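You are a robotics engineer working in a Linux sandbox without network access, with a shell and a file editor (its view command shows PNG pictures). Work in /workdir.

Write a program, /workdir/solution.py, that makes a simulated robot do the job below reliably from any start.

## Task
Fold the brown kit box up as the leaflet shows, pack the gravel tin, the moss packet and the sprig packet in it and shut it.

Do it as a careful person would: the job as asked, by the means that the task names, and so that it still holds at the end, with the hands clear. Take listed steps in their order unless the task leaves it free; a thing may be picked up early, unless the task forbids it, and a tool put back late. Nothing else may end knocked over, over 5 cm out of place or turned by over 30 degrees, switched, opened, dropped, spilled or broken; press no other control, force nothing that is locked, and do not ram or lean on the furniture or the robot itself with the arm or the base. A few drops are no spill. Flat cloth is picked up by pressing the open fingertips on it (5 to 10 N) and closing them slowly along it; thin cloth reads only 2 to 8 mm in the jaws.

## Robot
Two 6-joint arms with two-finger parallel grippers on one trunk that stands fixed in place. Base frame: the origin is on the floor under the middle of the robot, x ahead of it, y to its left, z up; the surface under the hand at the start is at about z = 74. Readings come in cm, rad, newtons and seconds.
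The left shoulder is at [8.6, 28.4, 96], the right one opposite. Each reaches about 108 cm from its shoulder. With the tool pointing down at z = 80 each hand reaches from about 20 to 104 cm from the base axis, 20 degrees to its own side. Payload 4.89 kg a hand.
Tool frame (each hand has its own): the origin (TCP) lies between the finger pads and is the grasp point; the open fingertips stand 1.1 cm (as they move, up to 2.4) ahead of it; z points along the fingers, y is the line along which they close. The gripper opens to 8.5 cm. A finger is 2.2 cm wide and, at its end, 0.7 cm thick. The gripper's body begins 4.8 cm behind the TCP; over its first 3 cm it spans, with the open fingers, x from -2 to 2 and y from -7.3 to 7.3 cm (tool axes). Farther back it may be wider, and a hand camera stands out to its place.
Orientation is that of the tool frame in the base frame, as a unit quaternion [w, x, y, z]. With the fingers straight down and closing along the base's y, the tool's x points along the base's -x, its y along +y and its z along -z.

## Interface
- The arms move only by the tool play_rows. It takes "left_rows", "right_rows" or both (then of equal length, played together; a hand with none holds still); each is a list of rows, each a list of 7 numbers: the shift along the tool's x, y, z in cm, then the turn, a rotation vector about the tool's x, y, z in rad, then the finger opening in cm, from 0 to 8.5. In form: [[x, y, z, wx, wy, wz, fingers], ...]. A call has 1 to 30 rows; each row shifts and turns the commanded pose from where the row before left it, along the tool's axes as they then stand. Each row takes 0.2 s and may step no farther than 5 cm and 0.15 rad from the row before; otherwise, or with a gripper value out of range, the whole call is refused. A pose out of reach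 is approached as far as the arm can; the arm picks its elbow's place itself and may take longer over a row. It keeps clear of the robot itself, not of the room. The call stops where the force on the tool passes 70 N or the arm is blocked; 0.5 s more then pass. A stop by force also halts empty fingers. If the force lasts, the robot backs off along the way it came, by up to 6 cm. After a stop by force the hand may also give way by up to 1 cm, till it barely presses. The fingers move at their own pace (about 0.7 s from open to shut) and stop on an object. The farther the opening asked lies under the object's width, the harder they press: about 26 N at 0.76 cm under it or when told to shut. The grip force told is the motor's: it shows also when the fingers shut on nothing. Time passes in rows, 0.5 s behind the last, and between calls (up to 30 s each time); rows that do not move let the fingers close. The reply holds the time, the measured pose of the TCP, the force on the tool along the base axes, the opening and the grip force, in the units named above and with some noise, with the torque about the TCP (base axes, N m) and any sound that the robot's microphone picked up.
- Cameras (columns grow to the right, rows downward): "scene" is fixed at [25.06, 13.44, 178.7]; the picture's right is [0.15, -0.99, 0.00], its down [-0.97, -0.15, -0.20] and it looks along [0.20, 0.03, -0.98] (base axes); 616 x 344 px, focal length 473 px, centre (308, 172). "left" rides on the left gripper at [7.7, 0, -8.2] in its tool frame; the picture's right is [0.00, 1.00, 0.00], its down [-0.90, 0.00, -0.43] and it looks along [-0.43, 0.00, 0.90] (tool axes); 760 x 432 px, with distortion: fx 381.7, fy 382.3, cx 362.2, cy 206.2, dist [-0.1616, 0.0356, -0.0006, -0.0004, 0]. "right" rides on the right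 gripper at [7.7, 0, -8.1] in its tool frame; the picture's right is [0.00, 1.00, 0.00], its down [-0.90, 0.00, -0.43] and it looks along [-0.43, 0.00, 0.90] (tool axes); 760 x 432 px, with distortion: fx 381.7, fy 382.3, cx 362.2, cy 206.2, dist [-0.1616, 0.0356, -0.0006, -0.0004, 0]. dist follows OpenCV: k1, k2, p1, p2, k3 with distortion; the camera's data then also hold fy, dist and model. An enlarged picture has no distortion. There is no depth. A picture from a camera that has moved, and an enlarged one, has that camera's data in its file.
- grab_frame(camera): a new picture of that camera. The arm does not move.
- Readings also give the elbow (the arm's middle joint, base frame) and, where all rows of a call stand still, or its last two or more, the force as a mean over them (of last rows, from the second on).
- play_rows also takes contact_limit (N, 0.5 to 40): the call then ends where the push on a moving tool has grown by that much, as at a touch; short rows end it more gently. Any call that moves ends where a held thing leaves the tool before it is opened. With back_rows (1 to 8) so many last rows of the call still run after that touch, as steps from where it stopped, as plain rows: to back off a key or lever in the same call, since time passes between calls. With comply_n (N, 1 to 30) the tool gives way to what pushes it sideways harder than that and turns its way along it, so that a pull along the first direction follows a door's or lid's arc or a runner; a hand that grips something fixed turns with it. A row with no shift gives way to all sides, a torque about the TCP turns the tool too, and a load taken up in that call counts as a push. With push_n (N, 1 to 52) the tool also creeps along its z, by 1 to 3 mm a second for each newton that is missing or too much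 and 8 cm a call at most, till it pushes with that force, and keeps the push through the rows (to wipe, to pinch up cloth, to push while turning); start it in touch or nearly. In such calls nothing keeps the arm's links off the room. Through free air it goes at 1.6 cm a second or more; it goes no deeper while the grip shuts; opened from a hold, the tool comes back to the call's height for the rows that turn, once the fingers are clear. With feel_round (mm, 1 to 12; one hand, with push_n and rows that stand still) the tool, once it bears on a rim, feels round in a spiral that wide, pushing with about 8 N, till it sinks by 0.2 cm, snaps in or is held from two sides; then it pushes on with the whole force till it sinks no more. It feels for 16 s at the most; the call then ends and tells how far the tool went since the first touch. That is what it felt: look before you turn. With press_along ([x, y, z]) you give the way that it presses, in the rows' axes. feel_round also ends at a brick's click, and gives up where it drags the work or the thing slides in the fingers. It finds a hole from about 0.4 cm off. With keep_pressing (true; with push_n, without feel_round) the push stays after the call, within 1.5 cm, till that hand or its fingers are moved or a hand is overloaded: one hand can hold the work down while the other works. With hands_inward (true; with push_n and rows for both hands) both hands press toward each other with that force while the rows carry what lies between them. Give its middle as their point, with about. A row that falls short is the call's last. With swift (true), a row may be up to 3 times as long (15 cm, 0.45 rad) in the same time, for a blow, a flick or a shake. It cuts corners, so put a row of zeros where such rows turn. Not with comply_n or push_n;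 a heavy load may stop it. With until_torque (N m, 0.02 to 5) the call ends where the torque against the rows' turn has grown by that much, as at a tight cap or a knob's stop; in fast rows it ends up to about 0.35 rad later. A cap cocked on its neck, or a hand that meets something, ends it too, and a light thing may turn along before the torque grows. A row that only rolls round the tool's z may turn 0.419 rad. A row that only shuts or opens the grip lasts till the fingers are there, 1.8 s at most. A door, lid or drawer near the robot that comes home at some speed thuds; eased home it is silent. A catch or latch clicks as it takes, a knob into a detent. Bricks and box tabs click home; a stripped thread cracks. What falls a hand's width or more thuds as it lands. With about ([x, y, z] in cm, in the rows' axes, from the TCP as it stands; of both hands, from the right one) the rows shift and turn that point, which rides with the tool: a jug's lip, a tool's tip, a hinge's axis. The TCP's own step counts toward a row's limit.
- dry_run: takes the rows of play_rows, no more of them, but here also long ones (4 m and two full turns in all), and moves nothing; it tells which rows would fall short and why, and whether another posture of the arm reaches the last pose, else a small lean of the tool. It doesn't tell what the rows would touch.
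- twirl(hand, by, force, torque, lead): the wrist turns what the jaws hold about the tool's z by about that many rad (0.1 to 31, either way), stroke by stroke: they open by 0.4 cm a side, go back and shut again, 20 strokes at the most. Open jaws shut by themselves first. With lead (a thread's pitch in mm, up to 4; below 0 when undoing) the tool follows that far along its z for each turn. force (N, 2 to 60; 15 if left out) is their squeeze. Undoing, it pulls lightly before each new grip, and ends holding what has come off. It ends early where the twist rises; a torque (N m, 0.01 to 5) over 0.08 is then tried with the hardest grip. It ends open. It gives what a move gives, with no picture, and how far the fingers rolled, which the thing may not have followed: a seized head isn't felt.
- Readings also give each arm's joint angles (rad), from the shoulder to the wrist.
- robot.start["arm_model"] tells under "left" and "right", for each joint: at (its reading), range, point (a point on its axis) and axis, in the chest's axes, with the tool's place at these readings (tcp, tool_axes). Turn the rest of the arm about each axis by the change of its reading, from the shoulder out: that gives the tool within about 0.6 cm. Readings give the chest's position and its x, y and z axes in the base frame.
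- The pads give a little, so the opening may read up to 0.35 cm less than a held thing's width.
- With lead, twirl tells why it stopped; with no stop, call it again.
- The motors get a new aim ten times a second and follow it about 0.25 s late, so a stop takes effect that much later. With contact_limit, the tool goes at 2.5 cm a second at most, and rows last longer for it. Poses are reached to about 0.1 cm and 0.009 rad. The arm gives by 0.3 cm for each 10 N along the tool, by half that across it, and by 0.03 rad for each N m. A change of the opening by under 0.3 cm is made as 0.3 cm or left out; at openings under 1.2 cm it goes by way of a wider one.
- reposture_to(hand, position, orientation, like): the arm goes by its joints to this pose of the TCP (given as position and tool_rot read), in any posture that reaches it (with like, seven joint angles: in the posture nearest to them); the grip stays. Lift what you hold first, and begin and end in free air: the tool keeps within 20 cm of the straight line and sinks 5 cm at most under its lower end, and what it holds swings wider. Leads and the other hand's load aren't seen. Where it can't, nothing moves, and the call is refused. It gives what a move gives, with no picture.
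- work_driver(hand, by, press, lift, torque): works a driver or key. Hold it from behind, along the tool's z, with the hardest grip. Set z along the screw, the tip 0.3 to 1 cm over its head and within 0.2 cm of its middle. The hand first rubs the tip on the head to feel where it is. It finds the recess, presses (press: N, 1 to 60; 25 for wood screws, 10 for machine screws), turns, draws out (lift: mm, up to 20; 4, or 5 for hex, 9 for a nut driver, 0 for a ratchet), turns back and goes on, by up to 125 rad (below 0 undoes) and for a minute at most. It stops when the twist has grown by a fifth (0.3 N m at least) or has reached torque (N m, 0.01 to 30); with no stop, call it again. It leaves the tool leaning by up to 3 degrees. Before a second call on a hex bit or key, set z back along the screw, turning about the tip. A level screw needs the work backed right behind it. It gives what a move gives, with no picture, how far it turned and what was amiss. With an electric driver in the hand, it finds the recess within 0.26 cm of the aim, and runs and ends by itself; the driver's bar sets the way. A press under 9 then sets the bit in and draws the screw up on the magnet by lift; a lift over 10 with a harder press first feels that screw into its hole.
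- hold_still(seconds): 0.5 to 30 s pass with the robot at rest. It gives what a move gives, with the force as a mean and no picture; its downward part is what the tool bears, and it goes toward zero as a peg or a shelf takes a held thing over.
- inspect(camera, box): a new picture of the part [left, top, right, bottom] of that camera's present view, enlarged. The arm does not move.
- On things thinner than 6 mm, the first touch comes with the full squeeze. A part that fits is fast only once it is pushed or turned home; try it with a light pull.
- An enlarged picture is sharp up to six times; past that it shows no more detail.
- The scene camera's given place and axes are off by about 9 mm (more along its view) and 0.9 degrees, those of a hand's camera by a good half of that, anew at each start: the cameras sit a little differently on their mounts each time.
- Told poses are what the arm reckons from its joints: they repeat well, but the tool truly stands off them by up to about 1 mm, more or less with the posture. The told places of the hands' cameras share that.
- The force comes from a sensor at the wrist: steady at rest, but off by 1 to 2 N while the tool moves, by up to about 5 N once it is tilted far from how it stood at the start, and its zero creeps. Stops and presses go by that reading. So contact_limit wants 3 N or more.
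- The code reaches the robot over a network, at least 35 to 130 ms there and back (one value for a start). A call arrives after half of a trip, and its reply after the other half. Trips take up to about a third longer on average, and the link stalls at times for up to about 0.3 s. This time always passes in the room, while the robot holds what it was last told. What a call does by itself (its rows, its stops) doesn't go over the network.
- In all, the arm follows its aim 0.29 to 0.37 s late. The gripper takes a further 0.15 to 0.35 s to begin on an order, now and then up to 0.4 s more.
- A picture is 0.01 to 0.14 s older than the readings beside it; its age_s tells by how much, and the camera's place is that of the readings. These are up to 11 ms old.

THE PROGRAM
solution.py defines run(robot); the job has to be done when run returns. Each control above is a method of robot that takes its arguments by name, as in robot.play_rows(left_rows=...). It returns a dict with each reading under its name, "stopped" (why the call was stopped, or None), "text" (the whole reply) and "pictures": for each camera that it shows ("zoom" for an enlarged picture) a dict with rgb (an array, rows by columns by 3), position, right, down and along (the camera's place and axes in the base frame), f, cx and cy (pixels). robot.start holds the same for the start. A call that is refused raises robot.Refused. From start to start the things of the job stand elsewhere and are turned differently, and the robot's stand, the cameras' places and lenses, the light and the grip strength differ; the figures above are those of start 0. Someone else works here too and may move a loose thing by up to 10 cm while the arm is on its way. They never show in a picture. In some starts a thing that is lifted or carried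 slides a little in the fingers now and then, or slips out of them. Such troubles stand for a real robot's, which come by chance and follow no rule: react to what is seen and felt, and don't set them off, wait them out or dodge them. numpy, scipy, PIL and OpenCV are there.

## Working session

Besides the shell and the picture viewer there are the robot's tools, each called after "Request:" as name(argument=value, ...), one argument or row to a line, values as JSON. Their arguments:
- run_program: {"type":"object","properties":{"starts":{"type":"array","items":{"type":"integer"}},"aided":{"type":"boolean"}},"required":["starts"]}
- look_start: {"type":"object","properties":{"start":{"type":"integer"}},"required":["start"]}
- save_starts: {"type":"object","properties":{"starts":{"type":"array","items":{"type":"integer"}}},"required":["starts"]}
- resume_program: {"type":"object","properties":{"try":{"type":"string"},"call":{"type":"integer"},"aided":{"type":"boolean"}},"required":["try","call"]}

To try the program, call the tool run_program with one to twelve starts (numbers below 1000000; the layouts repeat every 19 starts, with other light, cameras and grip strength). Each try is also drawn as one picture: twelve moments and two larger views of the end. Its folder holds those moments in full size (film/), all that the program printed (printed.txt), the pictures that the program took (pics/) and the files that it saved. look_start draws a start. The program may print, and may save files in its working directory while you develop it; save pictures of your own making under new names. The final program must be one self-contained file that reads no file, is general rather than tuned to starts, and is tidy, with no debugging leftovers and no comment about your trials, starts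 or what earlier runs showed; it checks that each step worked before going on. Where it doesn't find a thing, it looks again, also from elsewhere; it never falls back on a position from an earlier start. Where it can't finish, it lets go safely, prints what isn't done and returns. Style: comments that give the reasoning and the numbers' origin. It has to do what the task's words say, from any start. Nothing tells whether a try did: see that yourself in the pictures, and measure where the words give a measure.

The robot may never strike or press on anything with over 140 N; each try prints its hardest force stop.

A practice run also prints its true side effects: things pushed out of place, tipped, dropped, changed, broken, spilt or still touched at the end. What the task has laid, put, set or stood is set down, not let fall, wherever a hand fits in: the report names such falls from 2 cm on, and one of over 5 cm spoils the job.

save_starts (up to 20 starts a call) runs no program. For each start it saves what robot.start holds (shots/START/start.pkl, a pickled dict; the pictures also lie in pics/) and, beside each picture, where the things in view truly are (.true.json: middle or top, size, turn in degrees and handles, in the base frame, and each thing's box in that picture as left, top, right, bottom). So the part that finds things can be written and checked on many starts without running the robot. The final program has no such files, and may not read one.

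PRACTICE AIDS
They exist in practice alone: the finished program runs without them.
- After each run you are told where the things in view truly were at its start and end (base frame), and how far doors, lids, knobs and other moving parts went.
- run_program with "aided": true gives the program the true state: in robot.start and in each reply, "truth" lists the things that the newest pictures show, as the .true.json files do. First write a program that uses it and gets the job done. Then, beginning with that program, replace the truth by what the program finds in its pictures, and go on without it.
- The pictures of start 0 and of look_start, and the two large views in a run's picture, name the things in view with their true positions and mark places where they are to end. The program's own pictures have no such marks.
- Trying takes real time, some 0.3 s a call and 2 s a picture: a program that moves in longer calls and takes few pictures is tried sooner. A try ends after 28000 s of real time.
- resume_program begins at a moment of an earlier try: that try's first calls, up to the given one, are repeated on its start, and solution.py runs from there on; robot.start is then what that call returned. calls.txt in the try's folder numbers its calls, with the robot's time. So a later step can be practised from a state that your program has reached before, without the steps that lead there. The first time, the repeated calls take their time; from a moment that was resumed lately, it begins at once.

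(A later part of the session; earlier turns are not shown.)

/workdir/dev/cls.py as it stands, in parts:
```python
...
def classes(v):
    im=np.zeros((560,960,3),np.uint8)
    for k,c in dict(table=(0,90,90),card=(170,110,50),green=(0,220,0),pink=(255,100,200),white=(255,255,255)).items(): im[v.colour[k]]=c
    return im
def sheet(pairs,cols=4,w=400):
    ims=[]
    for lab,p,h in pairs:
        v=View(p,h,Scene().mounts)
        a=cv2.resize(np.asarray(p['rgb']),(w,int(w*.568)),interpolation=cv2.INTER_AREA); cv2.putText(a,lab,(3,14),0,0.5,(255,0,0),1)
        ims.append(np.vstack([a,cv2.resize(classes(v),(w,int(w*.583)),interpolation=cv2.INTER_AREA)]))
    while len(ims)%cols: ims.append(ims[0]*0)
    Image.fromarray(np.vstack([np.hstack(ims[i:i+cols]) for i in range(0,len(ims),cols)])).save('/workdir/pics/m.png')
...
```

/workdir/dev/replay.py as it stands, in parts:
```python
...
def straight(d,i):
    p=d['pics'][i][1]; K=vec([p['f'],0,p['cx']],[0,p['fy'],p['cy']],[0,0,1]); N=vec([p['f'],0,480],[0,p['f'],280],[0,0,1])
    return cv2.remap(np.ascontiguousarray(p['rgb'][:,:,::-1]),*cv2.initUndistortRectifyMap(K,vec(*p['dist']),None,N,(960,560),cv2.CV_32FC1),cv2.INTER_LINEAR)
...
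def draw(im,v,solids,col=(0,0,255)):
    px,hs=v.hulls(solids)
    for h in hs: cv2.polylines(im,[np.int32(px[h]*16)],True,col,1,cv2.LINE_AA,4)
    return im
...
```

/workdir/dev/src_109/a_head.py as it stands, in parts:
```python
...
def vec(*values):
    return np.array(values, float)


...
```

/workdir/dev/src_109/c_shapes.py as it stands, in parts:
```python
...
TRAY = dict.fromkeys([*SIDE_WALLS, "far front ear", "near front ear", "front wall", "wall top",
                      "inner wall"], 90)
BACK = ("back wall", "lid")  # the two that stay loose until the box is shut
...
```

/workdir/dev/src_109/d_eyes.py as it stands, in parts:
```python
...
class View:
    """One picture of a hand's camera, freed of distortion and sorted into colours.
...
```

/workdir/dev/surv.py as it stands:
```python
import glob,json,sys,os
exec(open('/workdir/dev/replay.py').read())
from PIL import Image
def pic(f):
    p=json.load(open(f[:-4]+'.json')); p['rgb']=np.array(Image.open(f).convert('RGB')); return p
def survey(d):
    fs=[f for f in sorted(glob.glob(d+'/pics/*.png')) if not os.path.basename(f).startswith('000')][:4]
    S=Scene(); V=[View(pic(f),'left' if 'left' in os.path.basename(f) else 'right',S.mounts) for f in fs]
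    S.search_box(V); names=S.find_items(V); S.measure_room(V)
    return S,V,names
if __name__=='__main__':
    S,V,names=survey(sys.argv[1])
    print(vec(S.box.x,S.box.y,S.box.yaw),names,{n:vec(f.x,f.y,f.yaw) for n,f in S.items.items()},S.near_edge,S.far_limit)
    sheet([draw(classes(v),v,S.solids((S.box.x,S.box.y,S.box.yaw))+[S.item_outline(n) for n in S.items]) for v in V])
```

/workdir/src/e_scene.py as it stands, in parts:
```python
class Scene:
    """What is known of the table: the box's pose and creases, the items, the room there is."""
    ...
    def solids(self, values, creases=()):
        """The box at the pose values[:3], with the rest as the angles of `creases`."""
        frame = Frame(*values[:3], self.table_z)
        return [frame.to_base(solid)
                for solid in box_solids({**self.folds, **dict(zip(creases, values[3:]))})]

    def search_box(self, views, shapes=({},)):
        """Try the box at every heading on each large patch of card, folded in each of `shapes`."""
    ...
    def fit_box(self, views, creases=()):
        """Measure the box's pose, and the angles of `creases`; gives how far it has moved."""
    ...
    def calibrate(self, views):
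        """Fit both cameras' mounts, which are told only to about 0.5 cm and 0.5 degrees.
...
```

View /workdir/pics/m.png

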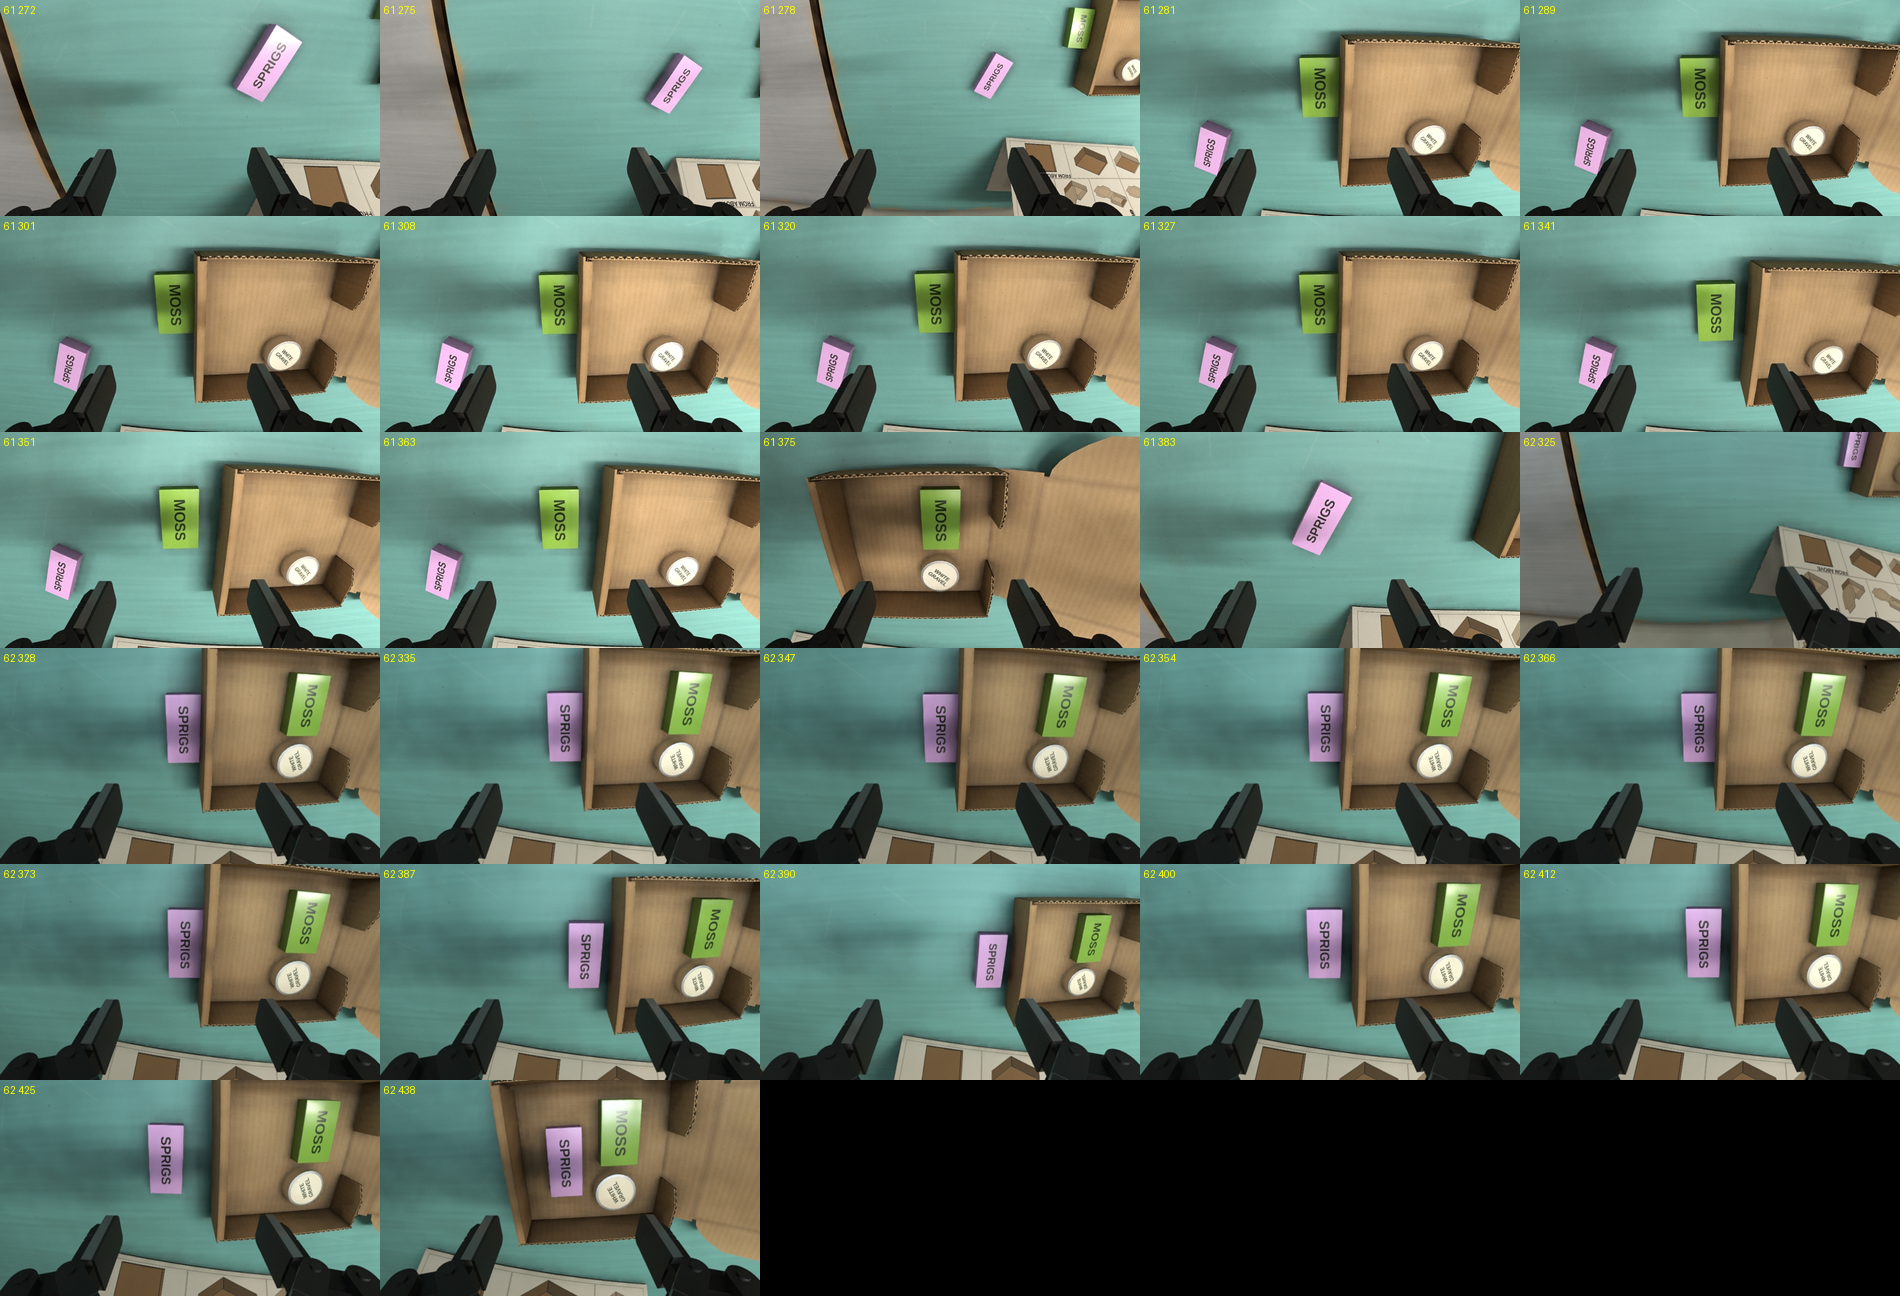

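```bash
cd /workdir && cat > dev/endfit.py <<'E'
import sys
exec(open('/workdir/dev/surv.py').read().split("if __name__")[0])
cv2.setNumThreads(1)
def hand(f): return 'left' if 'left' in os.path.basename(f) else 'right'
def calibrated(d):
    fs=[f for f in sorted(glob.glob(d+'/pics/*.png')) if not os.path.basename(f).startswith('000')]
    k=0
    while hand(fs[k])=='left' and hand(fs[k+1])=='right': k+=2
    S=Scene(); V=[View(pic(f),hand(f),S.mounts) for f in fs[k-12:k]]
    S.search_box(V[:2]); S.fit_box(V[:2]); S.calibrate(V[2:])
    return S,fs
def pairs(fs): return [(a,b) for a,b in zip(fs,fs[1:]) if hand(a)=='left' and hand(b)=='right' and int(os.path.basename(b)[:3])-int(os.path.basename(a)[:3])<=2]
SHUT={**TRAY,'far back ear':88,'near back ear':88,'far wing':92,'near wing':92,'back wall':88,'lid':92,'flap':75}
if __name__=='__main__':
    S,fs=calibrated(sys.argv[1]); print(S.mounts)
    S.folds.update(SHUT); ims=[]
    P=pairs(fs)[-int(sys.argv[2]):]
    S.search_box([View(pic(f),hand(f),S.mounts) for f in P[0]])
    for pr in P:
        V=[View(pic(f),hand(f),S.mounts) for f in pr]
        try: S.fit_box(V,BACK)
        except Trouble as e: print(e)
        print([os.path.basename(f) for f in pr],vec(S.box.x,S.box.y,S.box.yaw),vec(S.folds['back wall'],S.folds['lid']),180-S.folds['back wall']-S.folds['lid'])
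    so=S.solids((S.box.x,S.box.y,S.box.yaw))
    sheet([draw(straight({'pics':[(0,pic(f))]},0),v,so) for f,v in zip(pr,V)]+[draw(classes(v),v,so) for v in V])
E
ls runs/110_start56/pics/*.png | xargs -n1 basename | tail -32 | tr '\n' ' '; python3 dev/endfit.py runs/110_start56 10
```

```text
314_right.png 324_left.png 325_right.png 336_left.png 349_left.png 362_left.png 375_left.png 380_left.png 381_right.png 407_right.png 420_left.png 421_right.png 429_left.png 430_right.png 434_left.png 435_right.png 438_left.png 439_right.png 446_left.png 447_right.png 451_left.png 452_right.png 455_left.png 456_right.png 464_left.png 465_right.png 469_left.png 470_right.png 473_left.png 474_right.png 481_left.png 482_right.png {'left': array([-0.68,  0.14, -0.65, -1.13, -0.27, -0.27]), 'right': array([ 0.34, -0.38,  0.53, -0.3 ,  0.3 , -1.25])}
['429_left.png', '430_right.png'] [ 40.48  -8.48 181.21] [84.85 89.32] 5.837769056283008
['434_left.png', '435_right.png'] [ 40.44  -8.46 181.25] [83.92 89.78] 6.304763467593972
['438_left.png', '439_right.png'] [ 40.46  -8.47 181.23] [84.66 89.44] 5.898001777465609
['446_left.png', '447_right.png'] [ 40.47  -8.47 181.23] [84.59 89.46] 5.9461858971620245
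['451_left.png', '452_right.png'] [ 40.49  -8.46 181.21] [84.31 89.6 ] 6.088737068519208
['455_left.png', '456_right.png'] [ 40.45  -8.47 181.27] [84.19 89.65] 6.163153589479421
['464_left.png', '465_right.png'] [ 40.46  -8.46 181.23] [84.74 89.29] 5.971284011524489
['469_left.png', '470_right.png'] [ 40.49  -8.45 181.23] [84.64 89.44] 5.9178600475582215
['473_left.png', '474_right.png'] [ 40.48  -8.46 181.3 ] [84.56 89.41] 6.0333596808961545
['481_left.png', '482_right.png'] [ 40.52  -8.45 181.32] [84.96 89.3 ] 5.735701696275697
```

View /workdir/pics/m.png

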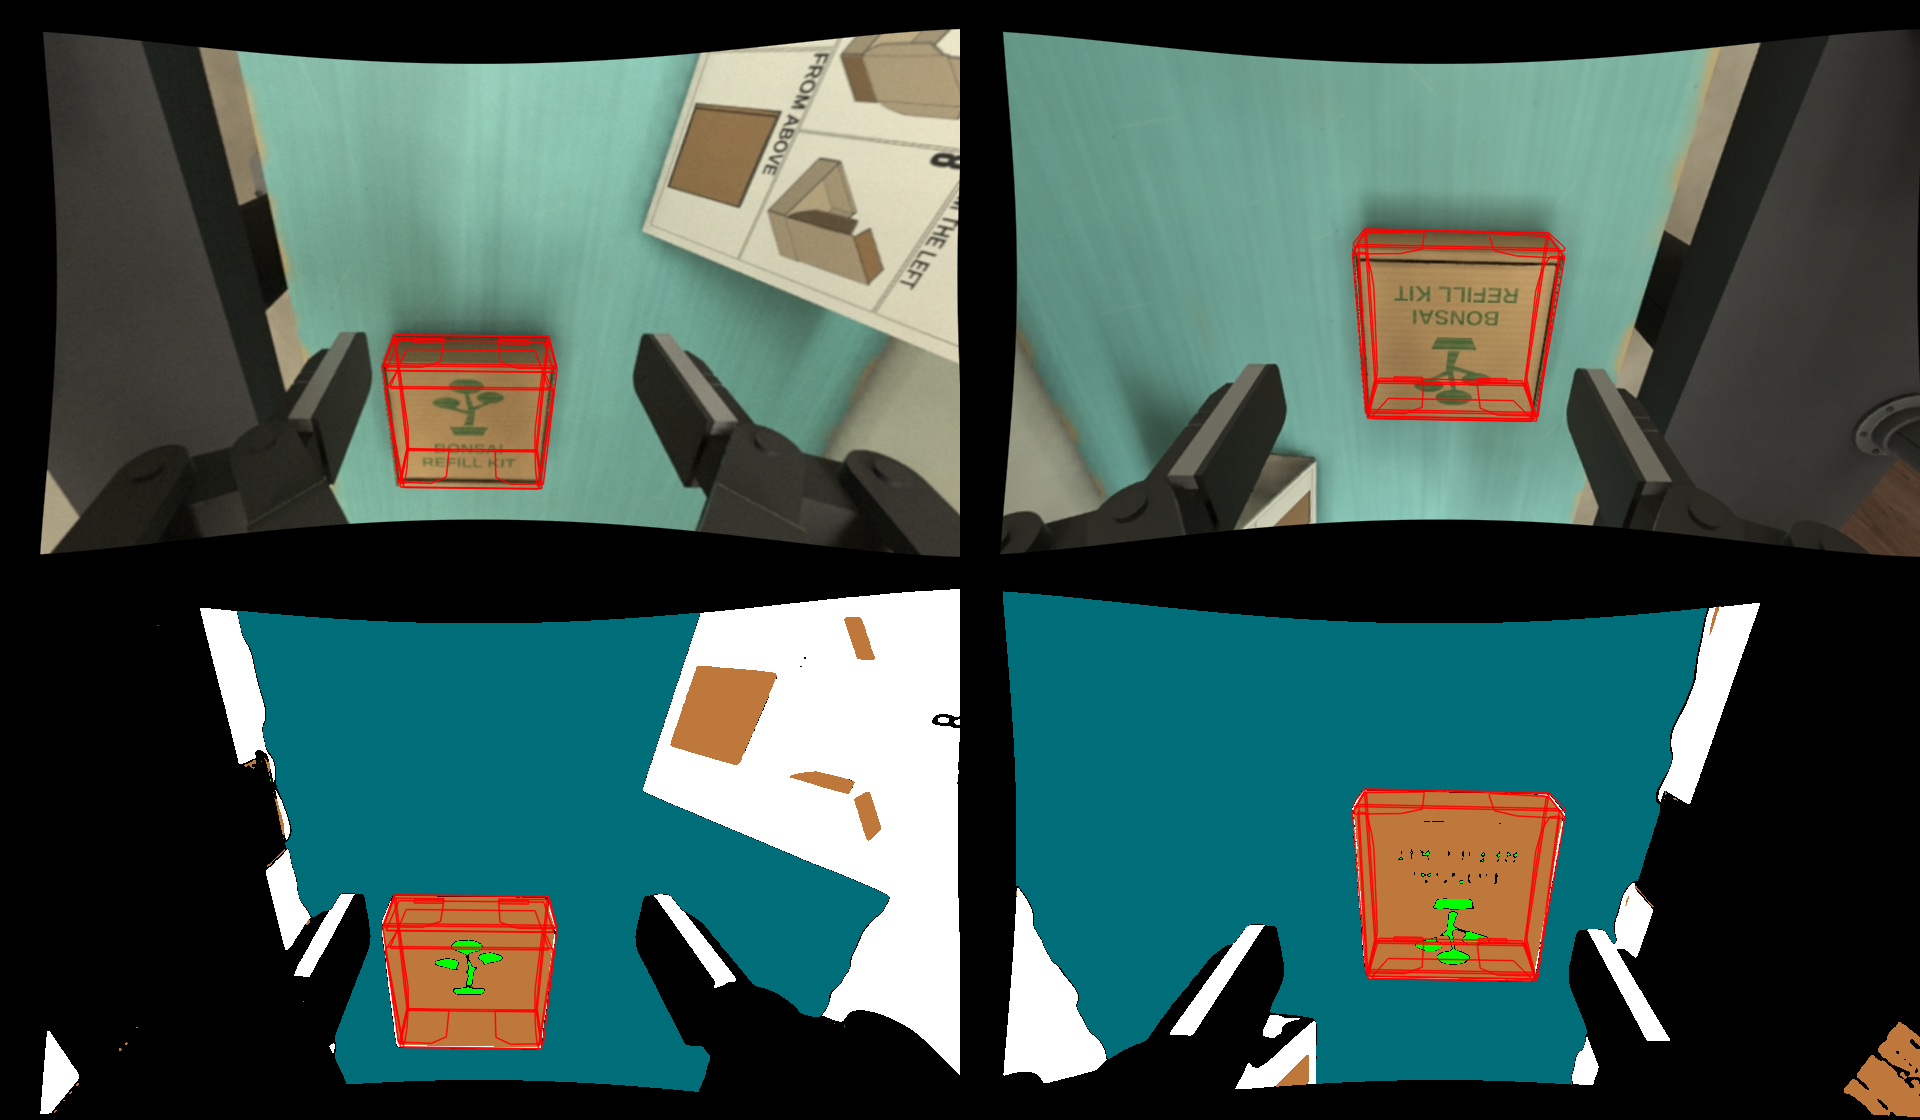

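```bash
cd /workdir && ls . src dev && wc -l src/* && cat mk.py
```

```text
.:
dev
mk.py
mk.sh
pics
runs
shots
solution.py
src
start0

dev:
allitems.py
base.py
cal.py
cal2.py
calrun.py
cand.py
cls.py
collect.py
cols.py
data.py
edgeres.py
endfit.py
expo.pkl
expo.py
fitcmp.py
fitfail.py
itemgain.py
kin.py
lay.py
lg.sh
m108.py
mont.py
old094.py
outl.py
outl2.py
pic.py
rect.py
replay.py
solution_110.py
src_079
src_089
src_094
src_107
src_109
stepnames.txt
steps.py
surv.py
survall.py
survall_noitems.py
t1.py
t2.py
t2_046.py
t2_050.py
tincol.py
vt.py
xp.sh
xp_drop.txt
xp_drop2.txt
xp_edge.txt
xp_hold.txt
xp_sample.txt
xpm.py
z_debug.py

src:
a_head.py
b_arms.py
c_shapes.py
d_eyes.py
e_scene.py
f_job.py
   97 src/a_head.py
  170 src/b_arms.py
   98 src/c_shapes.py
  207 src/d_eyes.py
  190 src/e_scene.py
  846 src/f_job.py
 1608 total
#!/usr/bin/env python3
"""mk.py final | dev [LAST] [RUN START STEP] ; builds solution.py"""
import sys,glob,re,os
src=''.join(open(f).read() for f in sorted(glob.glob('/workdir/src/*.py')))
a=sys.argv[1:]
if a[0]=='dev':
    names=open('/workdir/dev/stepnames.txt').read().split()
    last=a[1] if len(a)>1 and a[1]!='-' else names[-1]; first=names[0]; st=None
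    if len(a)>2:
        d=f'/workdir/runs/{int(a[2]):03d}_start{a[3]}'; first=a[4]
        l=[l for l in open(d+'/states.txt') if l.startswith(first+' ')][int(a[5]) if len(a)>5 else 0]
        _,n,st=l.split(' ',2); tot=re.search(r'^end (\d+)',open(d+'/printed.txt').read(),re.M); off=len(open(d+'/calls.txt').readlines())-int(tot.group(1)) if tot else 0; print('resume',os.path.basename(d),'call',int(n)+off,'(offset',off,')')
    src+=open('/workdir/dev/z_debug.py').read()+f'STEP_NAMES={names!r}\nFIRST={first!r}\nLAST={last!r}\nSTATE={st}\nSAVE={os.environ.get("SAVE","1")}\n'
    if os.path.exists('/workdir/dev/extra.py'): src+=open('/workdir/dev/extra.py').read()
else: src=src.rstrip()+'\n'
open('/workdir/solution.py','w').write(src)
compile(src,'solution.py','exec')
```

```bash
cd /workdir && cat src/a_head* src/b_arms*
```

```text
"""Fold the brown kit box as the leaflet shows, pack the three things in it and shut it.

The hands' cameras find the blank by fitting a jointed model of it to its outline. The blank is
slid to where both arms reach round it; then one hand holds it while the other folds. Card springs
back, so each crease is bent well past its final angle and looked at afterward.

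Lengths are cm, forces N and angles degrees unless a name says otherwise.

The box frame has its origin on the table under the middle of the box's floor, y toward the
lid and z up. Once the blank is squared up, x points away from the robot and y to its left.
"""

import re
from collections import namedtuple
from contextlib import suppress
from functools import partial

import cv2
import numpy as np
from scipy.optimize import least_squares
from scipy.spatial.transform import Rotation

X, Y, Z = np.eye(3)
HANDS = ("left", "right")


class Trouble(Exception):
    """A move or a step did not go as planned."""


# ---------------------------------------------------------------- geometry

Pose = namedtuple("Pose", "position rotation opening")


def vec(*values):
    return np.array(values, float)


def cos(degrees):
    return np.cos(np.radians(degrees))


def sin(degrees):
    return np.sin(np.radians(degrees))


def turn(axis, degrees):
    return Rotation.from_rotvec(np.radians(degrees) * np.asarray(axis, float)).as_matrix()


def tool(camera, lean_x=0.0, lean_y=0.0):
    """Fingers down, the camera on the side `camera`, the wrist leaning toward +x and +y.

    The camera is never put on the +x side, where the wrist joint runs out of travel.
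    """
    upright = np.column_stack([camera, np.cross(-Z, camera), -Z])
    return turn(vec(-lean_y, lean_x, 0), 1) @ upright


def tip_ahead(opening):
    """How far the fingertips stand ahead of the TCP: 1.1 cm open, 2.35 cm shut.

    Each finger swings on a 5.7 cm link, so its tip follows an arc between the two.
    """
    return 1.09 + 0.92 * (np.sqrt(5.705**2 - (opening / 2 - 0.5) ** 2) - 4.3)


class Frame:
    """A level frame on the table top."""

    def __init__(self, x, y, yaw, table_z):
        self.x, self.y, self.yaw, self.table_z = x, y, yaw, table_z
        self.origin = vec(x, y, table_z)
        self.rotation = turn(Z, yaw)

    def to_base(self, points):
        return np.asarray(points, float) @ self.rotation.T + self.origin

    def from_base(self, points):
        return (np.asarray(points, float) - self.origin) @ self.rotation

    def tip(self, point, rotation, opening, finger=0):
        """The pose that puts the fingertips at `point`.

        With finger = +1 or -1 it is the inner edge of the finger on that side of the tool's y.
        """
        rotation = self.rotation @ rotation
        reach = vec(0, finger * opening / 2, tip_ahead(opening))
        return Pose(self.to_base(point) - rotation @ reach, rotation, opening)

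    def gap(self, other):
        """How far the frames differ at the worst, 20 cm from the middle (the box's size)."""
        return (np.hypot(self.x - other.x, self.y - other.y)
                + 20 * abs(np.radians(self.yaw - other.yaw)))


# ---------------------------------------------------------------- arms

def too_close(hand, pose):
    """The level shift that the wrist lacks to be clear of its own arm's base; mostly none.

    By the arm's model the wrist lies 24.2 cm behind the TCP and the first joint's axis stands at
    (6, 42). The robot keeps the two 28.5 cm apart; 30 leaves a margin.
    """
    wrist = pose.position - 24.2 * pose.rotation[:, 2]
    outward = (wrist - vec(6, 42 if hand == "left" else -42, 0)) * (1, 1, 0)
    radius = np.linalg.norm(outward)
    return max(0, 30 - radius) * outward / radius


class Arms:
    """Moves the hands along absolute poses; the robot itself takes only relative rows."""

    ROWS_PER_CALL = 30
    TURN_PER_ROW = 0.13  # rad; a row may turn 0.15

    def __init__(self, robot):
        self.robot = robot
        # What may spoil an attempt; the last two arise where a picture shows nothing to fit.
        self.hitches = (Trouble, robot.Refused, ValueError, cv2.error)
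        self.reply = robot.start
        self.clicks = 0
        self.aim = {hand: self.measured(hand) for hand in HANDS}

    def measured(self, hand):
        w, x, y, z = self.reply[hand + "_tool_rot"]
        return Pose(vec(*self.reply[hand + "_position"]),
                    Rotation.from_quat([x, y, z, w]).as_matrix(),
                    float(np.clip(self.width(hand), 0, 8.5)))

    def width(self, hand):
        return self.reply[hand + "_grip_width"]

    def force(self, hand):
        return vec(*self.reply[hand + "_wrist_force"])

    def fingertips(self, hand, finger=0):
        position, rotation, opening = self.measured(hand)
        return position + rotation @ vec(0, finger * opening / 2, tip_ahead(opening))

    def sync(self, hand):
        """Take the measured pose for the commanded one: true after a stop, and in free air."""
        self.aim[hand] = self.measured(hand)._replace(opening=self.aim[hand].opening)

    def note(self, reply):
        self.reply = reply
        for line in reply["text"].splitlines():
            if line.startswith("heard"):
                self.clicks += line.count("click")

    def wait(self, seconds=0.5):
        self.note(self.robot.hold_still(seconds=seconds))

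    def picture(self, hand):
        return self.robot.grab_frame(camera=hand)["pictures"][hand]

    def cut_into_rows(self, paths, step):
        """One pose per row and hand; the hands pass their n-th waypoints together."""
        last = {hand: self.aim[hand] for hand in paths}
        poses = {hand: [] for hand in paths}
        for index in range(max(map(len, paths.values()))):
            goal = {hand: path[min(index, len(path) - 1)] for hand, path in paths.items()}
            shift = {hand: goal[hand].position - last[hand].position for hand in paths}
            twist = {hand: Rotation.from_matrix(last[hand].rotation.T @ goal[hand].rotation)
                     .as_rotvec() for hand in paths}
            count = int(np.ceil(max(1, *(np.linalg.norm(s) / step for s in shift.values()),
                                    *(np.linalg.norm(t) / self.TURN_PER_ROW
                                      for t in twist.values()))))
            for hand in paths:
                poses[hand] += [
                    Pose(last[hand].position + part * shift[hand],
                         last[hand].rotation @ Rotation.from_rotvec(part * twist[hand]).as_matrix(),
                         goal[hand].opening)
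                    for part in np.arange(1, count + 1) / count]
            last = goal
        return poses

    def rows(self, hand, poses):
        rows, last = [], self.aim[hand]
        for pose in poses:
            shift = last.rotation.T @ (pose.position - last.position)
            twist = Rotation.from_matrix(last.rotation.T @ pose.rotation).as_rotvec()
            rows.append([float(value) for value in (*shift, *twist, pose.opening)])
            last = pose
        return rows

    def move(self, step=4.0, touch=None, carrying=False, **paths):
        """Follow a pose or a list of poses with one hand or both, `step` cm a row.

        With `touch` (N) the move ends at a contact of that force, and tells whether it did.
        Card that leaves the pads also stops a call, as a thing lost; unless the hand is
        `carrying` something, that is harmless and the path goes on.
        """
        paths = {hand: [path] if isinstance(path, Pose) else list(path)
                 for hand, path in paths.items()}
        poses = self.cut_into_rows(paths, step)
        options = {} if touch is None else {"contact_limit": touch}
        for _ in range(40):
            chunk = {hand: poses[hand][:self.ROWS_PER_CALL] for hand in poses}
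            rows = {hand + "_rows": self.rows(hand, chunk[hand]) for hand in chunk}
            self.note(self.robot.play_rows(**rows, **options))
            stopped = self.reply["stopped"]
            short = re.search(r".*out of reach.*", self.reply["text"])
            in_row = re.search(r"row (\d+)", stopped or "")
            done = int(in_row.group(1)) - 1 if in_row else self.ROWS_PER_CALL - 1
            for hand in chunk:
                self.aim[hand] = chunk[hand][min(done, len(chunk[hand]) - 1)]
                if stopped or short:
                    self.sync(hand)
            if short:
                raise Trouble(short.group(0))
            if not stopped:
                poses = {hand: poses[hand][self.ROWS_PER_CALL:] for hand in poses}
                if not any(poses.values()):
                    return False
            elif touch is not None and "as much as was asked" in stopped:
                return True
            elif "left the tool" in stopped and not carrying:
                # Cut anew, since the first of the remaining rows now starts from the stop.
                poses = self.cut_into_rows({hand: poses[hand][done:] for hand in poses}, 4.5)
            else:
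                raise Trouble(stopped)
        raise Trouble("the arm keeps stopping")

    def go(self, hand, path, **options):
        return self.move(**{hand: path}, **options)

    def travel(self, **goals):
        """Go through free air and come to rest there, which clears the aims of old errors.

        A half turn is made with the camera passing the robot's side.
        """
        paths = {}
        for hand, goal in goals.items():
            start, paths[hand] = self.aim[hand], [goal]
            bearings = [np.degrees(np.arctan2(pose.rotation[1, 0], pose.rotation[0, 0])) % 360
                        for pose in (start, goal)]
            if np.ptp(bearings) > 150:
                paths[hand].insert(0, Pose((start.position + goal.position) / 2,
                                           turn(Z, np.mean(bearings)) @ tool(X), goal.opening))
        self.move(**paths)
        self.wait()
        for hand in goals:
            self.sync(hand)

    def grip(self, hand, opening):
        self.go(hand, [self.aim[hand]._replace(opening=opening)] * 2)

    def shift(self, hand, offset, **options):
        aim = self.aim[hand]
        return self.go(hand, aim._replace(position=aim.position + offset), **options)

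    def press(self, hand, force):
        """Push straight down with `force` and keep it up while the other hand works."""
        _, rotation, opening = self.aim[hand]
        self.note(self.robot.play_rows(
            **{hand + "_rows": [[0, 0, 0, 0, 0, 0, float(opening)]] * 5}, push_n=force,
            keep_pressing=True, press_along=[float(value) for value in rotation.T @ -Z]))
        self.sync(hand)

    def ease_off(self, hand, offset):
        """Back away by `offset` from a press, which left the aim deeper than it is known."""
        self.shift(hand, offset)
        self.sync(hand)
```

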